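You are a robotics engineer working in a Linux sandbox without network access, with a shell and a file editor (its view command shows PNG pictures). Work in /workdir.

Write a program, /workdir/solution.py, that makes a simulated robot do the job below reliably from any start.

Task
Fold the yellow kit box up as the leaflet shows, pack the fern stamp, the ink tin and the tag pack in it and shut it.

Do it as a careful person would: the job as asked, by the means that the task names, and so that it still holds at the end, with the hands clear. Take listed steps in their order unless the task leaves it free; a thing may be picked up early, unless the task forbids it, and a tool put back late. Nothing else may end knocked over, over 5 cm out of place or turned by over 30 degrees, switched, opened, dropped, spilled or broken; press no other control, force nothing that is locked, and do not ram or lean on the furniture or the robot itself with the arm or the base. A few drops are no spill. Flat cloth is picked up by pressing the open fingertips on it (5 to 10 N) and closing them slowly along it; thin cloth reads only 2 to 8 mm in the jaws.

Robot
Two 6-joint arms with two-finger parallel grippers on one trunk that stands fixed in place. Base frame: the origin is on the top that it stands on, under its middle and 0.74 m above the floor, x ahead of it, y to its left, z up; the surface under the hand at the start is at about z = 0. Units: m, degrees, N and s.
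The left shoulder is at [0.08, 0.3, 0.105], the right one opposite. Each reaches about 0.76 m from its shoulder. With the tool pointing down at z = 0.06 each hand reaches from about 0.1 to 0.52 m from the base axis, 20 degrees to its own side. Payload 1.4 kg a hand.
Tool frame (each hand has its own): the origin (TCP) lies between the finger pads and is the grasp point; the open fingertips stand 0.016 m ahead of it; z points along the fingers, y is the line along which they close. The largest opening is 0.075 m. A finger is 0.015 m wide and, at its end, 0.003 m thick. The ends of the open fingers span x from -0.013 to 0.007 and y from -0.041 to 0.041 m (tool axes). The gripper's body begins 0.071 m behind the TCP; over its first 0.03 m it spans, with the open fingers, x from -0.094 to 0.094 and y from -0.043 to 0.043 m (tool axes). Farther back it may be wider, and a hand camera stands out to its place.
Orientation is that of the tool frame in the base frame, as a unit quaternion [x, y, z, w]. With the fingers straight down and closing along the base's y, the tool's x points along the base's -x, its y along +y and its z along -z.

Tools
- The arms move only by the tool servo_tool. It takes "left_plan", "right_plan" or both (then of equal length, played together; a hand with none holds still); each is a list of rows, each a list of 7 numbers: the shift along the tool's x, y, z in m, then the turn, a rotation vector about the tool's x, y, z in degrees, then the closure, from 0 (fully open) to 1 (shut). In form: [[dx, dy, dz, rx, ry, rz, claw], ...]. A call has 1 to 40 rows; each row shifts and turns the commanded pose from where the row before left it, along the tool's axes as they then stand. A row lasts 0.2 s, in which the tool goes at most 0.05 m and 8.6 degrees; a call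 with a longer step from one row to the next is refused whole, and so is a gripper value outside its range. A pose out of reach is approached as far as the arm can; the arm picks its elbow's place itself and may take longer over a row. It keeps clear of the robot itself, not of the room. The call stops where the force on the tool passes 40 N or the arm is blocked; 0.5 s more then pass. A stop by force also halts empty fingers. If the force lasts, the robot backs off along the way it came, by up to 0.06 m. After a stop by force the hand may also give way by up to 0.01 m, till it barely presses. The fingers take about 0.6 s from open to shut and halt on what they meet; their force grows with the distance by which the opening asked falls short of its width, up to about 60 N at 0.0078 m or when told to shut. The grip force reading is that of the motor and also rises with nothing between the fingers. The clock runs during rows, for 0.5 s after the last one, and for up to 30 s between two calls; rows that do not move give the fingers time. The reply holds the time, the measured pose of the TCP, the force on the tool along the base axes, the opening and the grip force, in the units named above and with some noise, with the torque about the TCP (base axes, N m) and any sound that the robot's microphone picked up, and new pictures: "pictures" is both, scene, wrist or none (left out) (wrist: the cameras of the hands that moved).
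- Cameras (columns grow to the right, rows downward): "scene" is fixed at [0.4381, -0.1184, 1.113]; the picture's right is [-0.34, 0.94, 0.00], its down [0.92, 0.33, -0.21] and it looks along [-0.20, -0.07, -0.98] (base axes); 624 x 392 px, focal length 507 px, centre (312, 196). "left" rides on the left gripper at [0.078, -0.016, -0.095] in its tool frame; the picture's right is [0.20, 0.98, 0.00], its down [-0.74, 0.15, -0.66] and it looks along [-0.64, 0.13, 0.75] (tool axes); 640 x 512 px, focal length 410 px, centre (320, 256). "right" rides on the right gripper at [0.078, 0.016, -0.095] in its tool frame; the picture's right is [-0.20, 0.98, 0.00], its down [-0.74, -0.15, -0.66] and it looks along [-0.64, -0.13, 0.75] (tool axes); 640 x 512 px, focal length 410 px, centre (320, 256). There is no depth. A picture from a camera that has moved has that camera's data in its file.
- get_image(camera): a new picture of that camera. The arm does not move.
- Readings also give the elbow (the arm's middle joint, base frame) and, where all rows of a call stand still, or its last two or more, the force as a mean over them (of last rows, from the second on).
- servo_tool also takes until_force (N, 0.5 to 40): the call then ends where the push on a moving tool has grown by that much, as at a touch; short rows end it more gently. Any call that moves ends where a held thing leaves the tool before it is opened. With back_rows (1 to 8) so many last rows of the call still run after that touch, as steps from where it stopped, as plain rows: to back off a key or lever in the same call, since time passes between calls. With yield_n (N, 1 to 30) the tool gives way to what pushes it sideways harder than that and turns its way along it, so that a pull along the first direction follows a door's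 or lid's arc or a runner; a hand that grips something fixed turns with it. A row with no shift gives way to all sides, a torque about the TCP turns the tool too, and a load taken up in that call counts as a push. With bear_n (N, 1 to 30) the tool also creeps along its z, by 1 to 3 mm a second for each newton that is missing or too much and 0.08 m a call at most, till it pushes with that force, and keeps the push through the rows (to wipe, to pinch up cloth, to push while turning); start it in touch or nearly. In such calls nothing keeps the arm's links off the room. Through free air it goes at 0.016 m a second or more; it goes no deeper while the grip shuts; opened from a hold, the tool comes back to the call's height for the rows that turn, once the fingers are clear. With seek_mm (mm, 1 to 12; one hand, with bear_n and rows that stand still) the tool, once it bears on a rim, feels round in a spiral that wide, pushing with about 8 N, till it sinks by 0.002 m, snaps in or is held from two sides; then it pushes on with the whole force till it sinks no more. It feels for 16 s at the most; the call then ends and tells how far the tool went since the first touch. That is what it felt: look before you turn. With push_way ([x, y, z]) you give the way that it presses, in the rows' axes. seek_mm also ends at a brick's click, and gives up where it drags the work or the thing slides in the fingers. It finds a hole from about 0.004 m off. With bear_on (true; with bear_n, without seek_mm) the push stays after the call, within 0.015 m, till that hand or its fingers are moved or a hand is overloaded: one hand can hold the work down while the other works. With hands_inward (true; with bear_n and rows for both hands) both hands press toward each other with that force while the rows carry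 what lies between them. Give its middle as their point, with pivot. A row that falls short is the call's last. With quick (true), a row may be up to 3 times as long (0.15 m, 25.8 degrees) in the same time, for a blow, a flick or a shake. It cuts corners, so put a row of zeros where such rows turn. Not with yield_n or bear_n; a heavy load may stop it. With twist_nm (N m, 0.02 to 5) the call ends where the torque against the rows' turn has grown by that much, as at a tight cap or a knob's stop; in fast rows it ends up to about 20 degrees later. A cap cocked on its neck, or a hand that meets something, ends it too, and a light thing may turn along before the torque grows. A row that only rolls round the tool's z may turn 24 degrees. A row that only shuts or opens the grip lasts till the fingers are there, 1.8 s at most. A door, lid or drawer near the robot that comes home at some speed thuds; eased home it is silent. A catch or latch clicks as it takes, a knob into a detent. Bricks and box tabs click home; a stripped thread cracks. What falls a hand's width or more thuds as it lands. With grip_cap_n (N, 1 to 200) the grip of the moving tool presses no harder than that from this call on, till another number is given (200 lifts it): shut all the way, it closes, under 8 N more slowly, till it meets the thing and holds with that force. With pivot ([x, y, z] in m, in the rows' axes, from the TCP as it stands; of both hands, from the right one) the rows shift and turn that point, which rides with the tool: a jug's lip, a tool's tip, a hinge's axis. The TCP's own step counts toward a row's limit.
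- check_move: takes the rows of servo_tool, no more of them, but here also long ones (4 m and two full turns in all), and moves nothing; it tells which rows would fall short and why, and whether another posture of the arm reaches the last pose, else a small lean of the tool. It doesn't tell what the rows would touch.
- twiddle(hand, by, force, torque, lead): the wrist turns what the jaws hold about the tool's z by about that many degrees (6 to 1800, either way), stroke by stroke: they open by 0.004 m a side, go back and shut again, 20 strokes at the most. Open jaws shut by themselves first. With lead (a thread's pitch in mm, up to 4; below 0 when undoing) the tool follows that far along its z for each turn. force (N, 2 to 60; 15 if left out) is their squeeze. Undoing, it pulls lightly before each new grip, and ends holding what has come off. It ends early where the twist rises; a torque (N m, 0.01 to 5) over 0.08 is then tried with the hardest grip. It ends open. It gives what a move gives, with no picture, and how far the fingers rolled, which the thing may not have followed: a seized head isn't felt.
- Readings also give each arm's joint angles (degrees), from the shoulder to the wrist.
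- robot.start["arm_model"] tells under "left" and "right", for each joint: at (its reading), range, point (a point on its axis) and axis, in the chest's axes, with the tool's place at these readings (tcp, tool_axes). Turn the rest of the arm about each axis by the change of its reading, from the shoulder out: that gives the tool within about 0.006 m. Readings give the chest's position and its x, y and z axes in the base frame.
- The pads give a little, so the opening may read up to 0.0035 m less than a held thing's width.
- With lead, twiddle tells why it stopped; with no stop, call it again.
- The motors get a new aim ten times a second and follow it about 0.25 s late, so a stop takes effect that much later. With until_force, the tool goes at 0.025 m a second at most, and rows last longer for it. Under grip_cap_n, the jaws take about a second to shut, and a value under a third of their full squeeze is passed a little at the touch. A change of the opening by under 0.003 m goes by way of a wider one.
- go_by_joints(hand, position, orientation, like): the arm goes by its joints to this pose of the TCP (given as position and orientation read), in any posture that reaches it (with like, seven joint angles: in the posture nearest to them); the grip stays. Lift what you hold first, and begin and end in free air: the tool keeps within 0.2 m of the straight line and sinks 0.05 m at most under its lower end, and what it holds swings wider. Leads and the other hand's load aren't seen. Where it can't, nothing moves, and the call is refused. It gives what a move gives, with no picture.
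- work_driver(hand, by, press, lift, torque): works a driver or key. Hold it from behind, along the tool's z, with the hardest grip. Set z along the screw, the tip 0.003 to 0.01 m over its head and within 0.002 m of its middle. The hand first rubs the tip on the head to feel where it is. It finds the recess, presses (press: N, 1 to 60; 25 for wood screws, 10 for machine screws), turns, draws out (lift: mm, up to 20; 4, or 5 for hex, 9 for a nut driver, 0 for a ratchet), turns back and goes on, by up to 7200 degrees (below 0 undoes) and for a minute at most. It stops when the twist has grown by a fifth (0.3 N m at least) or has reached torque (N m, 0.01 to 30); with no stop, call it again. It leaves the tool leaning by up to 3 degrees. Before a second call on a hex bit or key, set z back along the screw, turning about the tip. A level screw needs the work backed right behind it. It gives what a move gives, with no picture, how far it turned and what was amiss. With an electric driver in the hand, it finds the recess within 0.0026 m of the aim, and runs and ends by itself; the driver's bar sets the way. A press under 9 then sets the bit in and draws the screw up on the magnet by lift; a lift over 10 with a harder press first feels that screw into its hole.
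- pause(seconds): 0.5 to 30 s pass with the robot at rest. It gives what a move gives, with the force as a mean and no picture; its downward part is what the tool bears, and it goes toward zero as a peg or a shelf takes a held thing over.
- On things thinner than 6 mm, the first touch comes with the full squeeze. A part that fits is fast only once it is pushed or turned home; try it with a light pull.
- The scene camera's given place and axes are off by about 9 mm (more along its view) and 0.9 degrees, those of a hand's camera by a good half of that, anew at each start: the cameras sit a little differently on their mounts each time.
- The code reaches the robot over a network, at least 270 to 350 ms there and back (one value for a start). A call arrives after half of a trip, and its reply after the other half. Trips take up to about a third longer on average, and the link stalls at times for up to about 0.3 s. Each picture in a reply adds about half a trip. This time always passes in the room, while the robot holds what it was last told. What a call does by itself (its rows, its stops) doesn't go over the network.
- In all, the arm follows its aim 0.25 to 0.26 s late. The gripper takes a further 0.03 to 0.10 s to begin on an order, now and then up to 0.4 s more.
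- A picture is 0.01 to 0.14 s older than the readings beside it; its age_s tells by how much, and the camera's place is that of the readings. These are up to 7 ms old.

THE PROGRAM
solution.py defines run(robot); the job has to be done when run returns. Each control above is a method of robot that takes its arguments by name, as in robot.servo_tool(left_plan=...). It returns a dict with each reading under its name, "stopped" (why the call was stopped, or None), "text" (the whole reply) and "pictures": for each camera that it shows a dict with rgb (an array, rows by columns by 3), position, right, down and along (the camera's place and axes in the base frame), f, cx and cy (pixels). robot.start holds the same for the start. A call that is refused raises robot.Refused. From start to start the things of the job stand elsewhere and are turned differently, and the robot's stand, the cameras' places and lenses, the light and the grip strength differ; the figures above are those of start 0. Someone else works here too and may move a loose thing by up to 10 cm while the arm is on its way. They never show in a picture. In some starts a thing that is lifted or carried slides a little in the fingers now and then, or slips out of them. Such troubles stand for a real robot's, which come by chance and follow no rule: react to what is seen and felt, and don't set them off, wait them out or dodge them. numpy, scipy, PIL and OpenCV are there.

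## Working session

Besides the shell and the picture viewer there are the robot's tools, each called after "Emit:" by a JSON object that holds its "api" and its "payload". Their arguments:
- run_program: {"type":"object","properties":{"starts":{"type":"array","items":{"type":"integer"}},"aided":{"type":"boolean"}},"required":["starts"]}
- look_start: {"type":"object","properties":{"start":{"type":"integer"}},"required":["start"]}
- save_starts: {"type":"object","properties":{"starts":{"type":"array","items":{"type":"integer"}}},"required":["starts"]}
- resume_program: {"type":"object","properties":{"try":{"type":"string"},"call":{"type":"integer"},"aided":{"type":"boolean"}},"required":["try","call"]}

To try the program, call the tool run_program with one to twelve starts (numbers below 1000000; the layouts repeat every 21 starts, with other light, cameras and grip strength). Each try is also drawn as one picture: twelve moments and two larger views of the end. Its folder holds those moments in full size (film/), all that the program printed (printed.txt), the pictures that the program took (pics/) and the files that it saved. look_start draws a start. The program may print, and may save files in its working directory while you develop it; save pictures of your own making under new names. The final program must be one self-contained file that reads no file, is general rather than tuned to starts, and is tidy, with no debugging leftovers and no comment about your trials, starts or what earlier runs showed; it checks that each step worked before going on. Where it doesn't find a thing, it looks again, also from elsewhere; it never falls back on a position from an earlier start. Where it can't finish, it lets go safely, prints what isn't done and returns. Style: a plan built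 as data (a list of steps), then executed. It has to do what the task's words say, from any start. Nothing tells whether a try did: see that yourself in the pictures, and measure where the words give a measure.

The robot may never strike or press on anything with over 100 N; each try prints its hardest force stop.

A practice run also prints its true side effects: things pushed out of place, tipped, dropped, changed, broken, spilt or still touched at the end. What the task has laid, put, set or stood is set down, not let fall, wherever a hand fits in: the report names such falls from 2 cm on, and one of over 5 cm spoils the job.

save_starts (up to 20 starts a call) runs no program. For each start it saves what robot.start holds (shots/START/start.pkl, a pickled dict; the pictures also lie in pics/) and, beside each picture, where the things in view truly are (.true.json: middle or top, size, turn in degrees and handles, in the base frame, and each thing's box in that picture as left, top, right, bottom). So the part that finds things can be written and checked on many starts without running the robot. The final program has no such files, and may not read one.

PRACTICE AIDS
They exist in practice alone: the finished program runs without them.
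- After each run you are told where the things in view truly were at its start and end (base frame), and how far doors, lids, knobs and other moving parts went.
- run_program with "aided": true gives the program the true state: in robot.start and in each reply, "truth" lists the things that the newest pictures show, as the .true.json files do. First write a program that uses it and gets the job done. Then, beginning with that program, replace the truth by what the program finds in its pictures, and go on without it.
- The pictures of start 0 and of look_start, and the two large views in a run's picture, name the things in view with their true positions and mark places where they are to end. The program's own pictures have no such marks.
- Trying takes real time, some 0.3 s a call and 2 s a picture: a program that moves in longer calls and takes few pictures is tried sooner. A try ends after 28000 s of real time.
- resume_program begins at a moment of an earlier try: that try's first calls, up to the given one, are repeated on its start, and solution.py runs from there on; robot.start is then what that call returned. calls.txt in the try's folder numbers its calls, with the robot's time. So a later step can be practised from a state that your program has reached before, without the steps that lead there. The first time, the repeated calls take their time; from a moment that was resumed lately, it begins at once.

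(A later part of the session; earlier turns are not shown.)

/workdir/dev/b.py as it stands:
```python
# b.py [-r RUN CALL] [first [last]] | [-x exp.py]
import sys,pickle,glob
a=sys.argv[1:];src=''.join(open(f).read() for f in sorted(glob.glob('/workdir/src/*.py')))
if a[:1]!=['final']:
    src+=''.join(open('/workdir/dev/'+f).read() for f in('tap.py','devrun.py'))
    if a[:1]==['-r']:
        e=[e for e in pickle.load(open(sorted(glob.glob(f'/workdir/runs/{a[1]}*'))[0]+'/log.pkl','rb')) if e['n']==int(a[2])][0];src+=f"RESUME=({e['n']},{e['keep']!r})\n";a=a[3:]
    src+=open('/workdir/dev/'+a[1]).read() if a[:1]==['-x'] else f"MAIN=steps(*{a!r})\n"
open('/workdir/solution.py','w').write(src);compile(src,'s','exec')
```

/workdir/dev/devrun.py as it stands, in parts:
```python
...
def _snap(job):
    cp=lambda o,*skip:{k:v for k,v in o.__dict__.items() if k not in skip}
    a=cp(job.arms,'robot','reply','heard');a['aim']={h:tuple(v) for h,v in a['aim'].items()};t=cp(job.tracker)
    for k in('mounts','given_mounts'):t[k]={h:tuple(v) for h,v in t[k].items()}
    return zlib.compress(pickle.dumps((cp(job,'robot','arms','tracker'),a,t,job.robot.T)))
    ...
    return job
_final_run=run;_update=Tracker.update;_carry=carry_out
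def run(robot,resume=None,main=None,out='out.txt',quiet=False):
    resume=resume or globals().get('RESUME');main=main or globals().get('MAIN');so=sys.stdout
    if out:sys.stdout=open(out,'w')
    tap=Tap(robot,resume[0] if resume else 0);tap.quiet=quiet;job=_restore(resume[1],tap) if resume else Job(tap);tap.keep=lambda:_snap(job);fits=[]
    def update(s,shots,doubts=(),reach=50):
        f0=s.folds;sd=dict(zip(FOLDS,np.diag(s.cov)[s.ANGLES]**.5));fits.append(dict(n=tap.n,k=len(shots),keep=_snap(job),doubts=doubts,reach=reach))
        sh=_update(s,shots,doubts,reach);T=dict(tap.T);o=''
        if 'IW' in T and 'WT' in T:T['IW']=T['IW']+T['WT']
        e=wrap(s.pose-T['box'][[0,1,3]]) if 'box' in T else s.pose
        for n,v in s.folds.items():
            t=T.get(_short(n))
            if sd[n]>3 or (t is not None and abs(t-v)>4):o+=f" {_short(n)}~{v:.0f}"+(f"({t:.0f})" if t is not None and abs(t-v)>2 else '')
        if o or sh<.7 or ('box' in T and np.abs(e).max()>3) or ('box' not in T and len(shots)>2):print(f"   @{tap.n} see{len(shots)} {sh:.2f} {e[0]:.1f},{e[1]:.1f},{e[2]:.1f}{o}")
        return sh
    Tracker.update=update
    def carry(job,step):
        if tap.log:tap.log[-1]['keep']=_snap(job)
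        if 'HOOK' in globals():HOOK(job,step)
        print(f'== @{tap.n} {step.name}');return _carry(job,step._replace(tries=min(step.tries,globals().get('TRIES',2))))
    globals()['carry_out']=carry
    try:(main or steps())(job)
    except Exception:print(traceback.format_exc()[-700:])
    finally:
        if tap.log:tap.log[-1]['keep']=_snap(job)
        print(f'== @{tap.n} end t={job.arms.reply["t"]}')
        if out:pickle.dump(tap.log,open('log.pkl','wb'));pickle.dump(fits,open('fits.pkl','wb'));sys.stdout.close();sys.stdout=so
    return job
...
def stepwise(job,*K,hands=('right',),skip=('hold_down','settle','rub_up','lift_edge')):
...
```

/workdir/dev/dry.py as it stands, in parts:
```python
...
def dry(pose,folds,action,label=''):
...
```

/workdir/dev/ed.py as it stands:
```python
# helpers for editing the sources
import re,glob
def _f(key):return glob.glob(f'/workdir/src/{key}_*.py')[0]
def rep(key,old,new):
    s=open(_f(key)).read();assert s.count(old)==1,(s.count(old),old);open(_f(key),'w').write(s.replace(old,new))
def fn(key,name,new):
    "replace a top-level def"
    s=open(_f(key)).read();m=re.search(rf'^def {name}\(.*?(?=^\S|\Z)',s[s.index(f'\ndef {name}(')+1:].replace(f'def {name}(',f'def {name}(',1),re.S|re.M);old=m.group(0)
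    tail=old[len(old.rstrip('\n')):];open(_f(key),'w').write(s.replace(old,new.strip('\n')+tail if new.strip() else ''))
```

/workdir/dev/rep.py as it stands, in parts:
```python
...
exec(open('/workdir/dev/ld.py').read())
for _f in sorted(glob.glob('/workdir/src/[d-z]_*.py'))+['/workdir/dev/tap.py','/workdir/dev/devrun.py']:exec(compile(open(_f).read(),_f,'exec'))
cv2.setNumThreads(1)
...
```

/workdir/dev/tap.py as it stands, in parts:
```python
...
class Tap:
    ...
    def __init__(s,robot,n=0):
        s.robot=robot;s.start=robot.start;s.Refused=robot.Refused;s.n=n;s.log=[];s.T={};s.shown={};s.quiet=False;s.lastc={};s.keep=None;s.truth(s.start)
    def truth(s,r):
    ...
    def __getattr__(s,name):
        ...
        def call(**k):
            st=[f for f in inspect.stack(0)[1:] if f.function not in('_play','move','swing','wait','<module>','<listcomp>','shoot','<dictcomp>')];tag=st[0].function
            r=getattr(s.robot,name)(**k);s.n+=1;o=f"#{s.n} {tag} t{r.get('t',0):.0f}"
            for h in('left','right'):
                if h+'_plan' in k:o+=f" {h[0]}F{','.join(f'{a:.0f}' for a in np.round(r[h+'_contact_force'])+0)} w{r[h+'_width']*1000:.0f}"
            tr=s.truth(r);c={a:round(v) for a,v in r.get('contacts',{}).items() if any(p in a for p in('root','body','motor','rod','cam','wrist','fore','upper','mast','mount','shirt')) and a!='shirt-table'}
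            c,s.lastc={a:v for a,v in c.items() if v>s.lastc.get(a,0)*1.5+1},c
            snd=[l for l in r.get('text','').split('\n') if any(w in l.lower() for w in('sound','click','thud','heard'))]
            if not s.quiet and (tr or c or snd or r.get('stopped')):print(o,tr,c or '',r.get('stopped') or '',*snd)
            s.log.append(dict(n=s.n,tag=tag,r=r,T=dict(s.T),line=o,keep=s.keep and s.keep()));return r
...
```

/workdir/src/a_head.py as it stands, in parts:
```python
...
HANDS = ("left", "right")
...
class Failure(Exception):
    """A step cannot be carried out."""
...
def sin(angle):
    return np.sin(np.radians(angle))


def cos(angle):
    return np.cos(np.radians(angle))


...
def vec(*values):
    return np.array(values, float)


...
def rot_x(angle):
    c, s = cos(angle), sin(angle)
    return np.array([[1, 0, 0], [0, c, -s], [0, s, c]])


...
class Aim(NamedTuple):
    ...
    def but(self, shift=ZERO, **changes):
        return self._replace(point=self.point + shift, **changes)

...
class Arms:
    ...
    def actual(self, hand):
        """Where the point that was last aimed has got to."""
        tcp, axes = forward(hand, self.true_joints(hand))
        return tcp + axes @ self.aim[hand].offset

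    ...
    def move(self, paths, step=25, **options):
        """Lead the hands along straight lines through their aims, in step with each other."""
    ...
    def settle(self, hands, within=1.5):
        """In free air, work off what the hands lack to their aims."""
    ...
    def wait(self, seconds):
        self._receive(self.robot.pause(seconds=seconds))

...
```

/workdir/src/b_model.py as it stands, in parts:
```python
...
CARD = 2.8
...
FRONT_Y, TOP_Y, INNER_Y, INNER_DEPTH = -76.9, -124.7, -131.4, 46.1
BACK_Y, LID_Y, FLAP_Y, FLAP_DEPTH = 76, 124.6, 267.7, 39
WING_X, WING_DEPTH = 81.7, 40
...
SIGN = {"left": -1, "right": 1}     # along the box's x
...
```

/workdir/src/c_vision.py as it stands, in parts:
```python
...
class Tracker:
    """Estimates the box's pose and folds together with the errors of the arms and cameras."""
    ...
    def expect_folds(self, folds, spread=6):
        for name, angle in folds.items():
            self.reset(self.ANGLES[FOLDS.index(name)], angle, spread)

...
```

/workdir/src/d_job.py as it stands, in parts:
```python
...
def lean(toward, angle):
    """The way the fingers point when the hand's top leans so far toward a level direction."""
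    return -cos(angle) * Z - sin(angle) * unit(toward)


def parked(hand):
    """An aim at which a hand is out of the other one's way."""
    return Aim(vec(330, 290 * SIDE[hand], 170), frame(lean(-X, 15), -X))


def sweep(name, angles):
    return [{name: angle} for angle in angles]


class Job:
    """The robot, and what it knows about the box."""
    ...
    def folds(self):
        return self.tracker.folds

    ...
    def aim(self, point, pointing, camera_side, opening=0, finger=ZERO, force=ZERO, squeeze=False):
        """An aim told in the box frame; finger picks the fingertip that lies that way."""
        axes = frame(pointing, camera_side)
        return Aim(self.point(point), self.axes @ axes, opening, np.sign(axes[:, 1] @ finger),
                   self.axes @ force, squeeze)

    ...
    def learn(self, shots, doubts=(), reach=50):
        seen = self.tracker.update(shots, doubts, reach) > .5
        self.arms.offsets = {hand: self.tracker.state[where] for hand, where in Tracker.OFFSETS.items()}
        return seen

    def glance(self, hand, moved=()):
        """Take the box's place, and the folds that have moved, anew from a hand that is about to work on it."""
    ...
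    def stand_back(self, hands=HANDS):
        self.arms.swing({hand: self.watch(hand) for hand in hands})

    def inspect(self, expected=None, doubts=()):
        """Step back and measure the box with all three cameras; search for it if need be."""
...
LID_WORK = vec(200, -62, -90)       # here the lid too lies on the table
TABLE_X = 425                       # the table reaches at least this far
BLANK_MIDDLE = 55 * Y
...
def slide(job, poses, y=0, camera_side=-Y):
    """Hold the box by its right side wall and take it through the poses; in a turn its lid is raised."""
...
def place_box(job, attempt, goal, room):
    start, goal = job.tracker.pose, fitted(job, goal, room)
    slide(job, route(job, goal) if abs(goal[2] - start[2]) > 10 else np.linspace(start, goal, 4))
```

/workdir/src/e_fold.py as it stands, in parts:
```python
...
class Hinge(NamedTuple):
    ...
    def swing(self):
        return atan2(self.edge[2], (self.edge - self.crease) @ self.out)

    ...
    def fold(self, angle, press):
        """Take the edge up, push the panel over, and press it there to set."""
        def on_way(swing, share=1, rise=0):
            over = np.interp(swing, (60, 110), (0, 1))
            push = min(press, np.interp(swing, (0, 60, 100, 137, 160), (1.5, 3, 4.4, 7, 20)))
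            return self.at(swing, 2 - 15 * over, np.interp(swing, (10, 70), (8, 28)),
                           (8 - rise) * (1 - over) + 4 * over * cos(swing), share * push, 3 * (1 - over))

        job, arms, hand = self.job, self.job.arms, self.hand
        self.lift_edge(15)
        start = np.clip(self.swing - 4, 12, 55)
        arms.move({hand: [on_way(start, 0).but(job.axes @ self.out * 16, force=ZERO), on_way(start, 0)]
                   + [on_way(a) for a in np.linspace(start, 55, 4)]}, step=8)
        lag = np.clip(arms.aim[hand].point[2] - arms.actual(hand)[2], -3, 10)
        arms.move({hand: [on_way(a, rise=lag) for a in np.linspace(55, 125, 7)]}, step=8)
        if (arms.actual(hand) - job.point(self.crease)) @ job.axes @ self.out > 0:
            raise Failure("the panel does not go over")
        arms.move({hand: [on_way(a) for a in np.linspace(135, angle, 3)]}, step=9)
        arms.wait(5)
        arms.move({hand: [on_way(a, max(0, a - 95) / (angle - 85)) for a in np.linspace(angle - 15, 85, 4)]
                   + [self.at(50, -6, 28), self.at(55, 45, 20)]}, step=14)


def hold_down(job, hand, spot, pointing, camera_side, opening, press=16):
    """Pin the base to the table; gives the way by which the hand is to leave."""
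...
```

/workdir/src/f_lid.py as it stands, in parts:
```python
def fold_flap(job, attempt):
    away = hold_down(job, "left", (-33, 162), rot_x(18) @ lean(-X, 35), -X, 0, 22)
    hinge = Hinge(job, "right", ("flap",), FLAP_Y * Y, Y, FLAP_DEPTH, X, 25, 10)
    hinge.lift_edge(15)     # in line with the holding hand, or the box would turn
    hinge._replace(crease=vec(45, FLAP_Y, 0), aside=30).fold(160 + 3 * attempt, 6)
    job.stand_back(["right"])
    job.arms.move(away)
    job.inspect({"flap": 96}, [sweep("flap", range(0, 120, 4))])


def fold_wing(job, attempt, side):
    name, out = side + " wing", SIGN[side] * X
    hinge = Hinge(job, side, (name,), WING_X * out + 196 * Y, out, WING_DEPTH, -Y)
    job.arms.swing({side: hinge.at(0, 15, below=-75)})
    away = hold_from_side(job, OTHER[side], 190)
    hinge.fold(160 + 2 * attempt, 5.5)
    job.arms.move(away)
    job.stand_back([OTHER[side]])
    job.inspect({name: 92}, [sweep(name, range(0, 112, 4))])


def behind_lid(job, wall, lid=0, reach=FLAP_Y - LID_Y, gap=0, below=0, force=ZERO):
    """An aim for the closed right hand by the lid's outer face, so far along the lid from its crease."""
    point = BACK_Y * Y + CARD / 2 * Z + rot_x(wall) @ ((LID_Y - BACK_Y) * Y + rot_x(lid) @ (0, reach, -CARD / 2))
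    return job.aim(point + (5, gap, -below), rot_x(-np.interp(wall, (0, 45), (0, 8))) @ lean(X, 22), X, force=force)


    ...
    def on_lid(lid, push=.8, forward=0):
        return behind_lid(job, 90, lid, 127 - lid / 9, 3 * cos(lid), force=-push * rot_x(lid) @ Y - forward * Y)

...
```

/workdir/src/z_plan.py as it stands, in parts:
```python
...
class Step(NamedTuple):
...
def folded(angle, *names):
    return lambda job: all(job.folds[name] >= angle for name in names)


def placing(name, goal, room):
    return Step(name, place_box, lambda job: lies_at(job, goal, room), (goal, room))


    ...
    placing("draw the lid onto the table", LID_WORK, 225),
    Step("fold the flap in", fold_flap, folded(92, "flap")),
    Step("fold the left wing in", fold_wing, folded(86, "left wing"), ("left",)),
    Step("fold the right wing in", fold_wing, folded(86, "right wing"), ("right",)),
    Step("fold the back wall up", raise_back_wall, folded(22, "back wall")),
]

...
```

View /workdir/runs/055_start7/film.png

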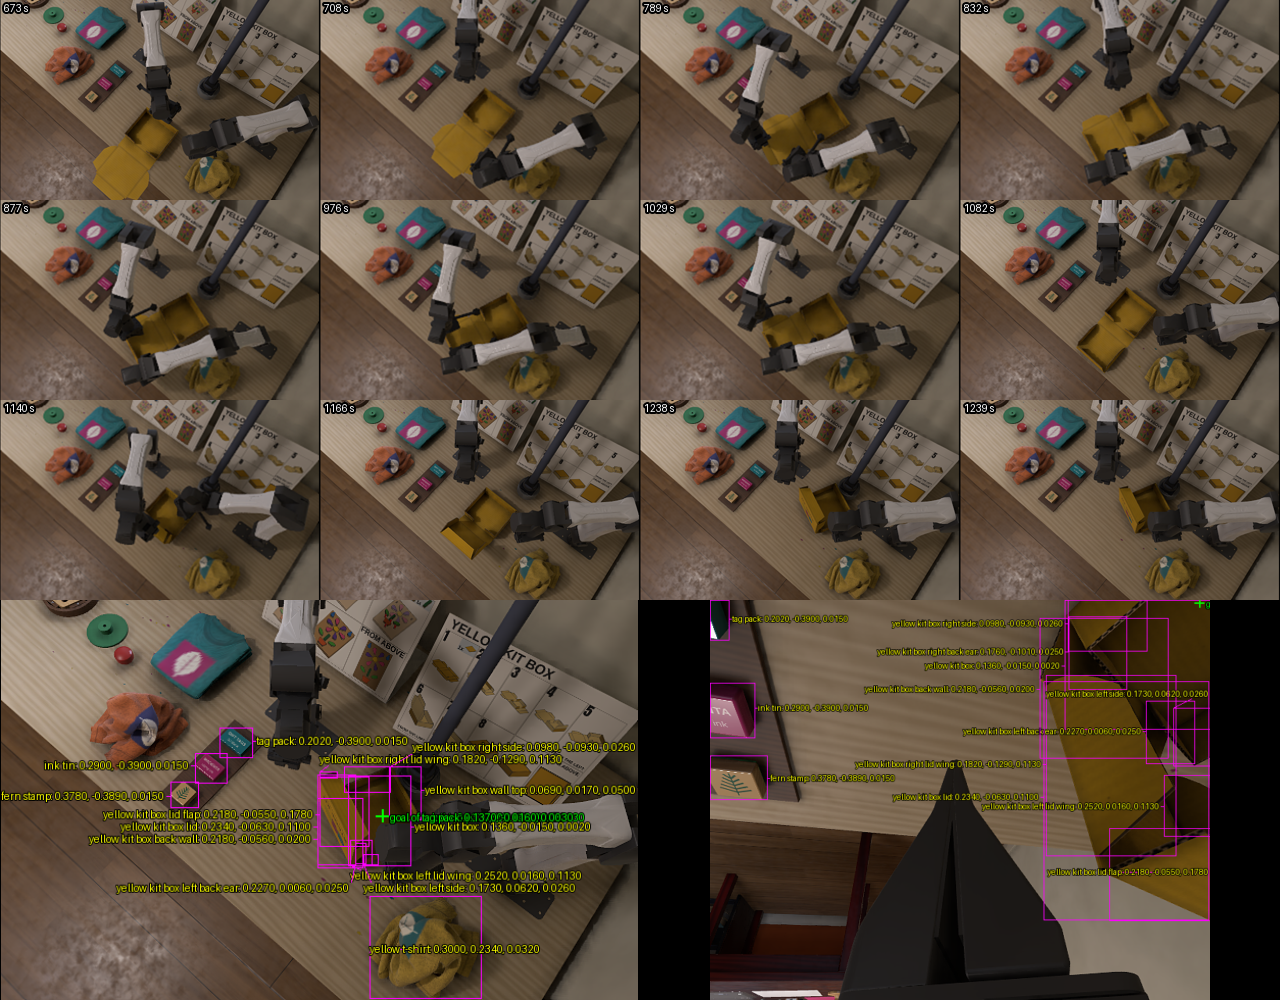

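```bash
cd /workdir; python3 - <<'E'
s=open('/workdir/src/f_lid.py').read()
s=s[:s.index('def behind_lid')]+'''def behind_lid(job, wall, lid, gap=0, rise=0, push=0, thrust=0):
    """An aim for the closed right hand: behind the lid's far end, or on its face once it leans over the box."""
    slope = wall + lid
    reach = FLAP_Y - LID_Y - np.interp(slope, (80, 100, 180), (0, 16, 26))
    below = np.interp(slope, (0, 30, 80, 100), (0, 16, 16, 0))
    point = BACK_Y * Y + CARD / 2 * Z + rot_x(wall) @ ((LID_Y - BACK_Y) * Y + rot_x(lid) @ (0, reach, -CARD / 2))
    return job.aim(point + (5, gap + 3 * (slope < 150), rise - below), rot_x(-min(8, slope / 6)) @ lean(X, 22), X,
                   force=rot_x(slope) @ (0, -thrust, push))


def stop_box(job):
    """Stand the left fingers on the table before the front wall, so that the box cannot slide off."""
    return hold_down(job, "left", (-4, FRONT_Y - 11), rot_x(14) @ lean(-X, 33), -X, 0, 12)


def bring_lid_over(job, lid):
    """Get behind the lid and push till the back wall stands and the lid is folded that far."""
    arms, hand = job.arms, "right"
    arms.swing({hand: behind_lid(job, job.folds["back wall"], job.folds["lid"], -10, 60).but(job.axes @ X * 60)})
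    job.glance(hand)
    start = job.folds["back wall"], job.folds["lid"]
    arms.move({hand: [behind_lid(job, *start, 24, 45), behind_lid(job, *start, 18)]})
    arms.settle([hand], 3)
    arms.move({hand: [behind_lid(job, *folds, push=.8) for folds in np.linspace(start, (90, lid), 10)]}, step=10)


def raise_back_wall(job, attempt):
    arms, hand = job.arms, "right"
    away = stop_box(job)
    if job.folds["back wall"] + job.folds["lid"] < 15:
        arms.swing({hand: behind_lid(job, 0, 0, 15, 80)})
        job.glance(hand)
        arms.move({hand: behind_lid(job, 0, 0, 15, 10)})
        arms.settle([hand], 2.5)
        arms.move({hand: [behind_lid(job, 0, 0, 11, 2)] + [
            behind_lid(job, .6 * slope, .4 * slope, rise=min(2 + slope / 3, 8), push=min(1, slope / 8), thrust=4 - slope / 25)
            for slope in (0, 0, 4, 10, 20, 30, 40, 50)]}, step=9)
    arms.wait(4)
    arms.move(away)
    job.inspect({"back wall": 45, "lid": 0}, [sweep("back wall", range(0, 70, 2))])


def shut_lid(job, attempt):
    arms, hand = job.arms, "right"
    away = stop_box(job)
    bring_lid_over(job, 45)
    arms.heard = ""
    arms.move({hand: [behind_lid(job, 90, lid, push=.8) for lid in (55, 65, 72, 78, 84, 90)]
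               + [behind_lid(job, 90, 90, push=4, thrust=-1.5)]}, step=6)
    arms.wait(4)
    arms.move({hand: [behind_lid(job, 90, lid) for lid in (88, 75, 60, 45)] + [behind_lid(job, 90, 45, 40, 50)]}, step=10)
    arms.move(away)
    job.inspect({"back wall": 90, "lid": 90})
'''
open('/workdir/src/f_lid.py','w').write(s)
E
python3 dev/b.py; cat > /tmp/a.py <<'E'
exec(open('/workdir/dev/dry.py').read())
for p in((200,-62,-90),(200,-115,-90),(230,-62,-90),(260,-62,-90),(260,-100,-90),(290,-80,-90)):
  dry(p,{'back wall':27,'lid':18},lambda j:shut_lid(j,0),'shut')
E
python3 /tmp/a.py
```

```text
shut (200, -62, -90) hold_down mast 1 lwrist; bring_lid_over leanr -9 ; bring_lid_over mast 11 lbody; shut_lid arms -7 lbody-rbody; shut_lid mast -2 lbody
shut (200, -115, -90) hold_down mast -8 lfore; bring_lid_over leanr -11 ; bring_lid_over mast 2 lfore; shut_lid camr 103 ; shut_lid arms -7 lbody-rbody; shut_lid mast -8 lfore; stand_back mast 28 lfore
shut (230, -62, -90) hold_down mast 34 lbody; bring_lid_over leanr -12 ; bring_lid_over mast 36 lfore; shut_lid arms -7 lbody-rbody; shut_lid mast 25 lbody
shut (260, -62, -90) bring_lid_over leanr -16 ; shut_lid arms -7 lbody-rbody
shut (260, -100, -90) bring_lid_over leanr -16 ; shut_lid arms -7 lbody-rbody; shut_lid leanr -3 
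shut (290, -80, -90) bring_lid_over leanr -18 ; bring_lid_over arms 40 lwrist-rbody; shut_lid arms -7 lbody-rbody; shut_lid leanr -5 
```

```bash
cd /workdir; python3 - <<'E'
exec(open('/workdir/dev/ed.py').read())
rep('f','(0, 16, 26))','(0, 16, 45))')
rep('f','(5, gap + 3 * (slope < 150), rise - below), rot_x(-min(8, slope / 6)) @ lean(X, 22), X,','(8, gap + 3 * (slope < 150), rise - below), rot_x(-min(12, slope / 12)) @ lean(X, 25), X,')
rep('f','(-4, FRONT_Y - 11)','(-10, FRONT_Y - 11)')
fn('f','shut_lid','''
def shut_lid(job, attempt):
    arms, hand = job.arms, "right"
    away = stop_box(job)
    bring_lid_over(job, 45)
    arms.move({hand: behind_lid(job, 90, 62, push=.8)}, step=8)
    arms.move(away)
    arms.swing({"left": parked("left")})
    arms.heard = ""
    arms.move({hand: [behind_lid(job, 90, lid, push=.8) for lid in (68, 73, 78, 84, 90)]
               + [behind_lid(job, 90, 90, push=4, thrust=-1.5)]}, step=6)
    arms.wait(4)
    arms.move({hand: [behind_lid(job, 90, lid) for lid in (88, 75, 60, 45)] + [behind_lid(job, 90, 45, 40, 50)]}, step=10)
    job.inspect({"back wall": 90, "lid": 90})
''')
E
python3 dev/b.py; sed -i 's/for p in(.*/for p in((250,-62,-90),(265,-62,-90),(265,-100,-90),(280,-80,-90)):/' /tmp/a.py; python3 /tmp/a.py
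```

```text
shut (250, -62, -90) bring_lid_over leanr -11 ; shut_lid arms -10 lfingroot-rfingroot
shut (265, -62, -90) bring_lid_over leanr -12 ; shut_lid arms -7 lfingroot-rfingroot; shut_lid leanr -2 
shut (265, -100, -90) bring_lid_over leanr -12 ; shut_lid arms -1 lfingroot-rfingroot; shut_lid leanr -4 
shut (280, -80, -90) bring_lid_over leanr -12 ; shut_lid arms -1 lfingroot-rfingroot; shut_lid leanr -5 
```

```bash
cd /workdir; python3 - <<'E'
exec(open('/workdir/dev/ed.py').read())
rep('f','''    arms.move(away)
    arms.swing({"left": parked("left")})
''','''    arms.move({"left": away["left"] + [away["left"][-1].but(90 * Y + 40 * Z)]})
    job.stand_back(["left"])
''')
E
python3 dev/b.py; python3 /tmp/a.py
cat > dev/e11.py <<'E'
def MAIN(job):
    place_box(job,0,vec(262,-70,-90),0)
    stepwise(job,'BW','L','LF','LLW','RLW')
    print('== shut',job.robot.n)
    shut_lid(job,0)
E
python3 dev/b.py -r 055 582 -x e11.py
```

```text
shut (250, -62, -90) bring_lid_over leanr -11 ; shut_lid arms 32 lbody-rbody; shut_lid caml 97 ; stand_back caml 89 
shut (265, -62, -90) bring_lid_over leanr -12 ; shut_lid arms 32 lbody-rbody; shut_lid caml 107 ; stand_back caml 93 ; shut_lid leanr -2 
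shut (265, -100, -90) bring_lid_over leanr -12 ; shut_lid arms 32 lbody-rbody; shut_lid leanr -4 
shut (280, -80, -90) bring_lid_over leanr -12 ; shut_lid arms 32 lbody-rbody; shut_lid leanr -5 
```

```bash
cd /workdir; sed -i 's/but(90 \* Y + 40 \* Z)/but(45 * Y + 40 * Z)/' src/f_lid.py; python3 dev/b.py; python3 /tmp/a.py
cat > dev/e11.py <<'E'
def MAIN(job):
    slide(job,np.linspace(job.tracker.pose,vec(262,-75,-90),4),-20)
    stepwise(job,'BW','L','LF','LLW','RLW')
    print('== shut',job.robot.n)
    shut_lid(job,0)
E
python3 dev/b.py -r 055 582 -x e11.py
```

```text
shut (250, -62, -90) bring_lid_over leanr -11 ; shut_lid arms 32 lbody-rbody; stand_back arms 36 lfingroot-rbody; stand_back caml 111 
shut (265, -62, -90) bring_lid_over leanr -12 ; shut_lid arms 32 lbody-rbody; stand_back arms 38 lfingroot-rbody; shut_lid leanr -2 
shut (265, -100, -90) bring_lid_over leanr -12 ; shut_lid arms 32 lbody-rbody; stand_back arms 39 lfingroot-rbody; shut_lid leanr -4 
shut (280, -80, -90) bring_lid_over leanr -12 ; shut_lid arms 32 lbody-rbody; stand_back arms 40 lfingroot-rbody; shut_lid leanr -5 
```

Emit:
{"api": "resume_program", "payload": {"try": "055_start7", "call": 582, "aided": true}}

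```text
start 7: the program ran to its end; ended at 1172 s after 3 calls; force stops 0; side effects: none; picture: runs/056_start7/film.png
truly, at the start (base frame, m): yellow kit box middle [0.264, -0.109, 0.002], turned 32.0 degrees; fern stamp middle [0.378, -0.389, 0.015], turned 90.0 degrees; yellow kit box inside top [0.263, -0.108, 0.003], turned 32.0 degrees; ink tin middle [0.29, -0.39, 0.015], turned 90.0 degrees; tag pack middle [0.202, -0.39, 0.015], turned 90.0 degrees; yellow kit box inner wall middle [0.346, -0.241, 0.002], turned to 0.0 degrees (shut 90.0, open 0.0); yellow t-shirt middle [0.3, 0.234, 0.032], its own corners (two of the hem, then the upper outer ends) [[0.332, 0.212, 0.001], [0.332, 0.232, 0.003], [0.284, 0.324, 0.001], [0.364, 0.172, 0.006]], the middle of its top edge [0.189, 0.2, 0.004], 21% lying open; yellow kit box wall top middle [0.332, -0.218, 0.002], turned to -0.0 degrees (shut 90.0, open 0.0); yellow kit box front wall middle [0.317, -0.195, 0.002], turned to -0.0 degrees (shut 90.0, open 0.0); goods board middle [0.29, -0.39, 0.003], turned 90.0 degrees; yellow kit box right front ear middle [0.412, -0.138, 0.002], turned to -0.0 degrees (shut 90.0, open 0.0); yellow kit box left front ear middle [0.224, -0.255, 0.002], turned to -0.0 degrees (shut 90.0, open 0.0); yellow kit box right lid wing middle [0.243, 0.113, 0.002], turned to 0.0 degrees (shut 90.0, open 0.0); yellow kit box right side middle [0.357, -0.051, 0.002], turned to 0.0 degrees (shut 90.0, open 0.0); yellow kit box left side middle [0.17, -0.168, 0.002], turned to 0.0 degrees (shut 90.0, open 0.0); yellow kit box right back ear middle [0.304, 0.034, 0.002], turned to 0.0 degrees (shut 90.0, open 0.0)
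truly, at the end (base frame, m): yellow kit box middle [0.209, -0.064, 0.002], turned -91.0 degrees; fern stamp middle [0.378, -0.389, 0.015], turned 90.0 degrees; yellow kit box inside top [0.211, -0.064, 0.003], turned -91.0 degrees; ink tin middle [0.29, -0.39, 0.015], turned 90.0 degrees; tag pack middle [0.202, -0.39, 0.015], turned 90.0 degrees; yellow kit box right side middle [0.207, -0.15, 0.026], turned to 90.2 degrees (shut 90.0, open 0.0); yellow kit box wall top middle [0.135, -0.062, 0.05], turned to 80.2 degrees (shut 90.0, open 0.0); yellow kit box right back ear middle [0.282, -0.124, 0.025], turned to 88.1 degrees (shut 90.0, open 0.0); yellow kit box inner wall middle [0.139, -0.062, 0.027], turned to 98.9 degrees (shut 90.0, open 0.0); yellow kit box front wall middle [0.132, -0.062, 0.026], turned to 89.5 degrees (shut 90.0, open 0.0); yellow t-shirt middle [0.3, 0.234, 0.032], its own corners (two of the hem, then the upper outer ends) [[0.332, 0.212, 0.001], [0.332, 0.232, 0.003], [0.284, 0.324, 0.001], [0.364, 0.172, 0.006]], the middle of its top edge [0.188, 0.2, 0.004], 21% lying open; yellow kit box right lid wing middle [0.365, -0.148, 0.091], turned to 90.3 degrees (shut 90.0, open 0.0); yellow kit box back wall middle [0.307, -0.065, 0.013], turned to 27.6 degrees (shut 90.0, open 0.0); yellow kit box left back ear middle [0.283, -0.006, 0.025], turned to 90.4 degrees (shut 90.0, open 0.0); yellow kit box left side middle [0.21, 0.023, 0.026], turned to 91.1 degrees (shut 90.0, open 0.0); yellow kit box lid middle [0.377, -0.066, 0.076], turned to 18.9 degrees (shut 90.0, open 0.0)
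truly, parts that move: yellow kit box inner wall turns from 90 (shut) to 0 (open) degrees: 0 at the start, 0 to 98.9 on the way, 98.9 at the end; yellow kit box wall top turns from 90 (shut) to 0 (open) degrees: -0 at the start, -0 to 80.2 on the way, 80.2 at the end; yellow kit box front wall turns from 90 (shut) to 0 (open) degrees: -0 at the start, -0 to 89.5 on the way, 89.5 at the end; yellow kit box right front ear turns from 90 (shut) to 0 (open) degrees: -0 at the start, -0 to -0 on the way, -0 at the end; yellow kit box left front ear turns from 90 (shut) to 0 (open) degrees: -0 at the start, -0 to -0 on the way, -0 at the end; yellow kit box right lid wing turns from 90 (shut) to 0 (open) degrees: 0 at the start, 0 to 90.4 on the way, 90.3 at the end; yellow kit box right side turns from 90 (shut) to 0 (open) degrees: 0 at the start, 0 to 90.3 on the way, 90.2 at the end; yellow kit box left side turns from 90 (shut) to 0 (open) degrees: 0 at the start, 0 to 91.1 on the way, 91.1 at the end
```

```bash
cd /workdir; ./o
```

```text
runs/056_start7
   @585 see1 0.39 -9.0,-2.6,0.2 BW~10(28) L~1(19)
Traceback (most recent call last):
  File "solution.py", line 1559, in run
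    try:(main or steps())(job)
        ~~~~~~~~~~~~~~~~~^^^^^
  File "solution.py", line 1594, in MAIN
    slide(job,np.linspace(job.tracker.pose,vec(262,-75,-90),4),-20)
    ~~~~~^^^^^^^^^^^^^^^^^^^^^^^^^^^^^^^^^^^^^^^^^^^^^^^^^^^^^^^^^^
  File "solution.py", line 1071, in slide
    job.glance(hand)
    ~~~~~~~~~~^^^^^^
  File "solution.py", line 927, in glance
    raise Failure("the box is not where it was")
<run_path>.Failure: the box is not where it was

== @585 end t=1171.3
```

```bash
cd /workdir; python3 - <<'E'
s=open('dev/tap.py').read()
s=s.replace("            r=getattr(s.robot,name)(**k)","            if s.log and s.keep and s.log[-1]['tag']!='x' and s.fresh:s.log[-1]['keep']=s.fresh\n            s.fresh=None;r=getattr(s.robot,name)(**k)").replace("s.keep=None;","s.keep=s.fresh=None;")
open('dev/tap.py','w').write(s)
s=open('dev/devrun.py').read()
s=s.replace("    Tracker.update=update\n","    Tracker.update=update\n    def learn(s,*a,**k):r=_learn(s,*a,**k);tap.fresh=_snap(job);return r\n    Job.learn=learn\n").replace("_final_run=run;","_final_run=run;_learn=Job.learn;")
open('dev/devrun.py','w').write(s)
E
sed -i 's/^    slide(job/    job.inspect({"back wall":27,"lid":19});slide(job/' dev/e11.py; python3 dev/b.py -r 055 582 -x e11.py
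```

```text
(no output)
```

Emit:
{"api": "resume_program", "payload": {"try": "055_start7", "call": 582, "aided": true}}

```text
start 7: the program ran to its end; ended at 1261 s after 60 calls; force stops 0; side effects: none; picture: runs/057_start7/film.png
truly, at the start (base frame, m): yellow kit box middle [0.264, -0.109, 0.002], turned 32.0 degrees; fern stamp middle [0.378, -0.389, 0.015], turned 90.0 degrees; yellow kit box inside top [0.263, -0.108, 0.003], turned 32.0 degrees; ink tin middle [0.29, -0.39, 0.015], turned 90.0 degrees; tag pack middle [0.202, -0.39, 0.015], turned 90.0 degrees; yellow kit box inner wall middle [0.346, -0.241, 0.002], turned to 0.0 degrees (shut 90.0, open 0.0); yellow t-shirt middle [0.3, 0.234, 0.032], its own corners (two of the hem, then the upper outer ends) [[0.332, 0.212, 0.001], [0.332, 0.232, 0.003], [0.284, 0.324, 0.001], [0.364, 0.172, 0.006]], the middle of its top edge [0.189, 0.2, 0.004], 21% lying open; yellow kit box wall top middle [0.332, -0.218, 0.002], turned to -0.0 degrees (shut 90.0, open 0.0); yellow kit box front wall middle [0.317, -0.195, 0.002], turned to -0.0 degrees (shut 90.0, open 0.0); goods board middle [0.29, -0.39, 0.003], turned 90.0 degrees; yellow kit box right front ear middle [0.412, -0.138, 0.002], turned to -0.0 degrees (shut 90.0, open 0.0); yellow kit box left front ear middle [0.224, -0.255, 0.002], turned to -0.0 degrees (shut 90.0, open 0.0); yellow kit box right lid wing middle [0.243, 0.113, 0.002], turned to 0.0 degrees (shut 90.0, open 0.0); yellow kit box right side middle [0.357, -0.051, 0.002], turned to 0.0 degrees (shut 90.0, open 0.0); yellow kit box left side middle [0.17, -0.168, 0.002], turned to 0.0 degrees (shut 90.0, open 0.0); yellow kit box right back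 ear middle [0.304, 0.034, 0.002], turned to 0.0 degrees (shut 90.0, open 0.0)
truly, at the end (base frame, m): yellow kit box middle [0.257, -0.084, 0.002], turned -101.0 degrees; fern stamp middle [0.378, -0.389, 0.015], turned 90.0 degrees; yellow kit box inside top [0.258, -0.085, 0.003], turned -101.0 degrees; ink tin middle [0.29, -0.39, 0.015], turned 90.0 degrees; tag pack middle [0.202, -0.39, 0.015], turned 90.0 degrees; yellow kit box right lid wing middle [0.305, -0.177, 0.104], turned to 90.2 degrees (shut 90.0, open 0.0); yellow kit box right side middle [0.241, -0.169, 0.026], turned to 90.4 degrees (shut 90.0, open 0.0); yellow kit box right front ear middle [0.174, -0.127, 0.025], turned to 89.6 degrees (shut 90.0, open 0.0); yellow kit box left lid wing middle [0.334, -0.018, 0.105], turned to 99.1 degrees (shut 90.0, open 0.0); yellow kit box left side middle [0.272, 0.0, 0.026], turned to 91.0 degrees (shut 90.0, open 0.0); yellow kit box lid flap middle [0.298, -0.092, 0.165], turned to 100.8 degrees (shut 90.0, open 0.0); yellow t-shirt middle [0.3, 0.234, 0.032], its own corners (two of the hem, then the upper outer ends) [[0.332, 0.212, 0.001], [0.332, 0.232, 0.003], [0.284, 0.324, 0.001], [0.364, 0.172, 0.006]], the middle of its top edge [0.188, 0.2, 0.004], 21% lying open; yellow kit box wall top middle [0.184, -0.071, 0.05], turned to 80.2 degrees (shut 90.0, open 0.0); yellow kit box inner wall middle [0.188, -0.072, 0.027], turned to 98.8 degrees (shut 90.0, open 0.0); yellow kit box front wall middle [0.181, -0.07, 0.026], turned to 89.5 degrees (shut 90.0, open 0.0); yellow kit box right back ear middle [0.318, -0.156, 0.025], turned to 88.5 degrees (shut 90.0, open 0.0)
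truly, parts that move: yellow kit box inner wall turns from 90 (shut) to 0 (open) degrees: 0 at the start, 0 to 98.9 on the way, 98.8 at the end; yellow kit box wall top turns from 90 (shut) to 0 (open) degrees: -0 at the start, -0 to 80.2 on the way, 80.2 at the end; yellow kit box front wall turns from 90 (shut) to 0 (open) degrees: -0 at the start, -0 to 89.5 on the way, 89.5 at the end; yellow kit box right front ear turns from 90 (shut) to 0 (open) degrees: -0 at the start, -0 to 89.6 on the way, 89.6 at the end; yellow kit box left front ear turns from 90 (shut) to 0 (open) degrees: -0 at the start, -0 to 89.6 on the way, 89.6 at the end; yellow kit box right lid wing turns from 90 (shut) to 0 (open) degrees: 0 at the start, 0 to 90.3 on the way, 90.2 at the end; yellow kit box right side turns from 90 (shut) to 0 (open) degrees: 0 at the start, 0 to 90.4 on the way, 90.4 at the end; yellow kit box left side turns from 90 (shut) to 0 (open) degrees: 0 at the start, 0 to 91.1 on the way, 91 at the end
```

```bash
cd /workdir; ./o
```

```text
runs/057_start7
   @587 see3 0.88 -7.8,2.5,0.2 BW~26 L~20
   @590 see1 0.76 -8.7,3.3,0.1
#594 slide t1186 rF-1,-1,-1 w2  box=270,-79,4,-91,0  
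#595 slide t1190 rF0,0,0 w44  box=270,-79,2,-91,0  
   @600 see3 0.91 -6.6,2.0,0.5 RS~90
== shut 600
   @602 see1 0.94 -5.4,-0.4,0.4
   @607 see1 0.85 -5.4,-4.3,0.2
#608 t1208  act 14.6,243.7,148.9 lag -3,-3,6 z -29,7 F 0,-3,-1 w0.0 g27 box 270,-79,-91 BW=27.3 L=18.4 LF=101.1 LLW=99.2 RLW=90.3
#609 t1210  act 14.1,237.4,105.7 lag -3,-3,4 z -27,2 F 1,-2,-2 w0.0 g26 box 270,-79,-91 BW=27.3 L=18.4 LF=101.1 LLW=99.2 RLW=90.3
#613 t1214  act 12.1,216.5,107.3 lag -1,2,2 z -26,0 F -1,3,1 w0.0 g27 box 268,-79,-91 BW=28.5 L=20.2 LF=101.1 LLW=99.2 RLW=90.3
#614 t1216  act 11.3,193.7,125.9 lag 0,3,4 z -26,-1 F 0,0,-0 w0.0 g27 box 268,-79,-91 BW=34.8 L=23.4 LF=101.1 LLW=99.2 RLW=90.3
#615 t1217  act 11.6,167.0,142.5 lag 0,5,5 z -26,-2 F -1,3,1 w0.0 g27 box 268,-79,-91 BW=41.9 L=26.3 LF=101.1 LLW=99.2 RLW=90.3
#616 t1219  act 10.3,141.4,154.5 lag -2,4,5 z -26,-4 F -0,1,-0 w0.0 g26 box 267,-80,-92 BW=49.0 L=27.9 LF=101.1 LLW=99.2 RLW=90.2
#617 t1220  act 10.6,111.3,165.1 lag -2,4,2 z -26,-6 F -0,2,1 w0.0 g27 box 268,-80,-92 BW=54.9 L=30.5 LF=101.1 LLW=99.2 RLW=90.2
#618 t1222  act 9.9,82.4,169.1 lag -3,5,2 z -24,-9 F -1,3,1 w0.0 g27 box 268,-81,-93 BW=61.0 L=33.3 LF=101.1 LLW=99.2 RLW=90.2
#619 t1223  act 9.3,58.8,167.9 lag -1,3,-0 z -23,-10 F -1,2,2 w0.0 g26 box 268,-81,-93 BW=68.1 L=35.2 LF=101.1 LLW=99.2 RLW=90.2
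#620 t1224  act 5.1,39.2,159.4 lag -2,3,-0 z -22,-13 F -1,2,1 w0.0 g26 box 263,-84,-97 BW=77.4 L=35.2 LF=101.1 LLW=99.2 RLW=90.2
#621 t1226  act 4.6,18.5,148.2 lag -2,3,-1 z -21,-14 F -1,2,2 w0.0 g26 box 262,-86,-99 BW=86.1 L=35.1 LF=101.1 LLW=99.2 RLW=90.2
#622 t1227  act 4.2,0.5,134.3 lag -1,3,-2 z -22,-14 F 0,0,1 w0.0 g26 box 261,-88,-99 BW=90.5 L=41.5 LF=101.1 LLW=99.2 RLW=90.2
#623 t1229  act 6.3,-18.1,105.4 lag -1,2,-3 z -22,-15 F -0,1,2 w0.0 g26 box 262,-88,-99 BW=90.5 L=59.9 LF=101.1 LLW=99.2 RLW=90.2
#626 t1236  act 7.9,-21.3,94.5 lag -2,3,-3 z -21,-16 F -1,1,1 w0.0 g27 box 262,-88,-100 BW=90.5 L=66.4 LF=101.1 LLW=99.2 RLW=90.2
#627 t1237  act 9.1,-23.4,85.5 lag -2,3,-4 z -21,-16 F -0,1,2 w0.0 g27 box 262,-88,-100 BW=90.5 L=71.6 LF=101.0 LLW=99.1 RLW=90.2
#628 t1238  act 9.9,-25.0,75.1 lag -3,4,-2 z -21,-16 F -1,2,1 w0.0 g26 box 262,-88,-100 BW=90.5 L=77.8 LF=100.9 LLW=99.1 RLW=90.2
#629 t1240  act 10.1,-25.8,64.5 lag -3,5,-3 z -21,-16 F 1,1,1 w0.0 g26 box 262,-88,-100 BW=90.5 L=84.2 LF=100.9 LLW=99.1 RLW=90.2
#630 t1241  act 10.4,-25.0,53.6 lag -4,6,-2 z -21,-16 F 0,-1,1 w0.0 g27 box 262,-88,-100 BW=90.5 L=90.9 LF=100.8 LLW=99.1 RLW=90.2
#631 t1242  act 11.2,-27.9,50.9 lag -5,9,1 z -20,-17 F 1,1,3 w0.0 g27 box 262,-88,-100 BW=90.5 L=92.5 LF=100.8 LLW=99.1 RLW=90.2
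#633 t1248  act 8.8,-22.4,56.8 lag -0,2,-2 z -21,-16 F 1,0,0 w0.0 g27 box 263,-86,-100 BW=88.0 L=91.8 LF=100.8 LLW=99.1 RLW=90.2
#634 t1250  act 8.4,-21.1,80.6 lag 0,2,-2 z -21,-15 F 0,-1,-1 w0.0 g27 box 261,-86,-100 BW=86.0 L=79.4 LF=100.8 LLW=99.1 RLW=90.2
#635 t1251  act 8.8,-13.2,107.7 lag -1,2,-2 z -21,-15 F 1,-1,-1 w0.0 g26 box 259,-85,-100 BW=83.4 L=66.6 LF=100.8 LLW=99.1 RLW=90.2
#636 t1253  act 5.5,1.6,132.1 lag -0,4,-0 z -21,-15 F 0,-1,0 w0.0 g26 box 259,-85,-100 BW=77.2 L=59.1 LF=100.8 LLW=99.1 RLW=90.2
#637 t1255  act -0.9,45.6,182.6 lag -0,2,-1 z -23,-14 F -1,1,0 w0.0 g27 box 257,-84,-101 BW=52.6 L=56.2 LF=100.8 LLW=99.1 RLW=90.2
   @642 see3 0.78 -8.3,1.2,0.6 BW~100(53) L~79(56)
== @642 end t=1259.3
```

```bash
cd /workdir; python3 - <<'E'
exec(open('/workdir/dev/ed.py').read())
s=open('/workdir/src/f_lid.py').read()
s=s[:s.index('def behind_lid')]+'''def on_lid(wall, lid, reach, depth):
    """A point so far along the lid from its crease and so far inside it."""
    return BACK_Y * Y + CARD / 2 * Z + rot_x(wall) @ ((LID_Y - BACK_Y) * Y + rot_x(lid) @ (0, reach, depth))


def lid_folds(job):
    return vec(job.folds["back wall"], job.folds["lid"])


def inspect_lid(job, wall, lid):
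    job.inspect({"back wall": wall, "lid": lid}, [[
        {"back wall": wall, "lid": lid} for wall in range(0, 91, 6) for lid in range(max(0, wall - 36), min(wall + 19, 100), 6)]])


def behind_lid(job, wall, lid, gap=0, rise=0, push=0, thrust=0):
    """An aim for the closed right hand: behind the lid's far end, or on its face once it leans over the box."""
    slope = wall + lid
    point = on_lid(wall, lid, FLAP_Y - LID_Y - np.interp(slope, (80, 100, 180), (0, 16, 36)), -CARD / 2)
    point += (0, gap + 3 * (slope < 150), rise - np.interp(slope, (0, 30, 80, 100), (0, 16, 16, 0)))
    return job.aim(point, rot_x(-min(8, slope / 12)) @ lean(X, 22), X, force=rot_x(slope) @ (0, -thrust, push))


def lift_lid(job, attempt):
    """Rub the lid's far end up off the table."""
    arms, hand = job.arms, "right"

    def at(slope, **more):
        return behind_lid(job, .6 * slope, .4 * slope, **more)

    away = hold_down(job, "left", (-36, -10), rot_x(10) @ lean(-X, 33), -X, 0, 18)
    arms.swing({hand: at(0, gap=15, rise=80)})
    job.glance(hand)
    arms.move({hand: at(0, gap=15, rise=10)})
    arms.settle([hand], 2.5)
    arms.move({hand: [at(0, gap=11, rise=2)] + [
        at(slope, rise=np.interp(slope, (0, 30, 80), (2, 11, 4)), push=min(1, slope / 8), thrust=4 - slope / 25)
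        for slope in (0, 0, 4, *range(10, 81, 10))]}, step=9)
    arms.wait(3)
    arms.move({hand: [at(slope, gap=6) for slope in (65, 50, 35)] + [at(25, gap=25), at(35, gap=25, rise=70)]}, step=14)
    arms.move(away)
    inspect_lid(job, 20, 12)


def raise_back_wall(job, attempt):
    """Push the lid over till the back wall stands; the left fingers, on the table, keep the box from sliding off."""
    arms, hand = job.arms, "right"
    away = hold_down(job, "left", (0, FRONT_Y - 11), rot_x(14) @ lean(-X, 33), -X, 0, 12)
    arms.swing({hand: behind_lid(job, *lid_folds(job), -10, 70).but(job.axes @ X * 60)})
    job.glance(hand)
    start = lid_folds(job)
    arms.move({hand: [behind_lid(job, *start, 24, 55), behind_lid(job, *start, 18)]})
    arms.settle([hand], 4)
    arms.move({hand: [behind_lid(job, *folds, push=.8) for folds in np.linspace(start, (90, 35), 10)]}, step=10)
    arms.wait(4)
    arms.move({hand: [behind_lid(job, *folds, 5) for folds in np.linspace((80, 32), (42, 18), 5)]
               + [behind_lid(job, 42, 18, 20, 10).but(job.axes @ X * x) for x in (0, 130)]}, step=14)
    arms.move(away)
    inspect_lid(job, 48, 20)


def tuck_wings(job, attempt):
    """Squeeze both wings in and draw the lid down by them; their spring against the side walls then holds it."""
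    arms = job.arms

    def by_wings(folds, wing, gap=0, squeeze=0):
        point = on_lid(*folds, 106, 24 * sin(wing))
        return {hand: job.aim(point + SIGN[hand] * (WING_X + 3 + 24 * cos(wing) + gap) * X,
                              rot_x(12) @ lean(SIGN[hand] * X, 42), -Y, force=-SIGN[hand] * squeeze * X)
                for hand in HANDS}

    def follow(*stages, step=25):
        arms.move({hand: [stage[hand] for stage in stages] for hand in HANDS}, step)

    arms.swing(by_wings(lid_folds(job), 60, 50))
    for hand in HANDS:
        job.glance(hand)
    start = lid_folds(job)
    follow(by_wings(start, 60, 12))
    arms.settle(HANDS, 2)
    follow(by_wings(start, 80, 0, .5), by_wings(start, 100, 0, 3), by_wings(start, 100, 0, 3), step=6)
    follow(*[by_wings(folds, 100, 0, 3) for folds in ((48, 38), (54, 46), (60, 54), (68, 62), (74, 72), (80, 80))
             if sum(folds) > start.sum()], step=7)
    arms.wait(3)
    follow(by_wings((80, 80), 88), by_wings((80, 80), 88, 25), by_wings((70, 60), 88, 50), step=12)
    job.tracker.expect_folds({"left wing": 87, "right wing": 87}, 3)
    inspect_lid(job, 80, 78)


def shut_lid(job, attempt):
    arms, hand = job.arms, "right"
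    arms.swing({hand: behind_lid(job, *lid_folds(job), rise=50)})
    arms.heard = ""
    arms.move({hand: [behind_lid(job, *lid_folds(job), rise=5), behind_lid(job, 80, 88, push=2),
                      behind_lid(job, 84, 90, push=3), behind_lid(job, 90, 90, push=4, thrust=-1.5),
                      behind_lid(job, 90, 91, push=6, thrust=-3)]}, step=6)
    arms.wait(5)
    arms.move({hand: [behind_lid(job, 90, 90, push=2), behind_lid(job, 90, 90, rise=8), behind_lid(job, 90, 90, rise=90)]}, step=10)
    inspect_lid(job, 90, 90)
'''
open('/workdir/src/f_lid.py','w').write(s)
rep('f','hinge.fold(160 + 2 * attempt, 5.5)','hinge.fold(114 + 5 * attempt, 4)')
rep('f','{name: 92}','{name: 65}')
rep('f','fold(160 + 3 * attempt, 6)','fold(154 + 4 * attempt, 5.5)')
rep('e','''        arms.move({hand: [on_way(a, rise=lag) for a in np.linspace(55, 125, 7)]}, step=8)
        if (arms.actual(hand) - job.point(self.crease)) @ job.axes @ self.out > 0:
            raise Failure("the panel does not go over")
        arms.move({hand: [on_way(a) for a in np.linspace(135, angle, 3)]}, step=9)
''','''        arms.move({hand: [on_way(a, rise=lag) for a in np.linspace(55, min(angle, 125), 7)]}, step=8)
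        if (arms.actual(hand) - arms.aim[hand].point) @ job.axes @ self.out > 18:
            raise Failure("the panel does not go over")
        if angle > 135:
            arms.move({hand: [on_way(a) for a in np.linspace(135, angle, 3)]}, step=9)
''')
rep('z','''    Step("fold the flap in", fold_flap, folded(92, "flap")),
    Step("fold the left wing in", fold_wing, folded(86, "left wing"), ("left",)),
    Step("fold the right wing in", fold_wing, folded(86, "right wing"), ("right",)),
    Step("fold the back wall up", raise_back_wall, folded(22, "back wall")),
''','''    Step("crease the flap", fold_flap, folded(86, "flap")),
    Step("crease the left wing", fold_wing, folded(52, "left wing"), ("left",)),
    Step("crease the right wing", fold_wing, folded(52, "right wing"), ("right",)),
    Step("lift the lid", lift_lid, lid_slopes(20)),
    placing("make room before the box", PACKING, 215),
    Step("fold the back wall up", raise_back_wall, lid_slopes(58)),
    Step("tuck the wings in", tuck_wings, lid_slopes(145)),
    Step("shut the lid", shut_lid, lid_slopes(176)),
''')
rep('z','''def placing(''','''def lid_slopes(angle):
    return lambda job: lid_folds(job).sum() >= angle


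def placing(''')
rep('d','''TABLE_X = 425 ''','''PACKING = vec(268, -62, -90)        # and here a hand fits between the box and the robot
TABLE_X = 425 ''')
E
python3 dev/b.py; cat > /tmp/a.py <<'E'
exec(open('/workdir/dev/dry.py').read())
dry((200,-62,-90),{},lambda j:lift_lid(j,0),'lift')
for p in((255,-62,-90),(268,-112,-90),(282,-62,-90)):
  dry(p,{'back wall':20,'lid':12},lambda j:raise_back_wall(j,0),'BW')
  dry(p,{'back wall':48,'lid':20},lambda j:tuck_wings(j,0),'tuck')
  dry(p,{'back wall':80,'lid':78},lambda j:shut_lid(j,0),'shut')
E
python3 /tmp/a.py
```

```text
lift (200, -62, -90) lift_lid leanr -11 
BW (255, -62, -90) raise_back_wall leanr -12 
tuck (255, -62, -90) follow camr 89 ; stand_back camr 90 
shut (255, -62, -90) 
BW (268, -112, -90) raise_back_wall leanr -12 
tuck (268, -112, -90) follow camr 72 ; stand_back camr 81 
shut (268, -112, -90) 
BW (282, -62, -90) raise_back_wall leanr -12 
tuck (282, -62, -90) follow camr 108 ; stand_back camr 111 
shut (282, -62, -90) 
```

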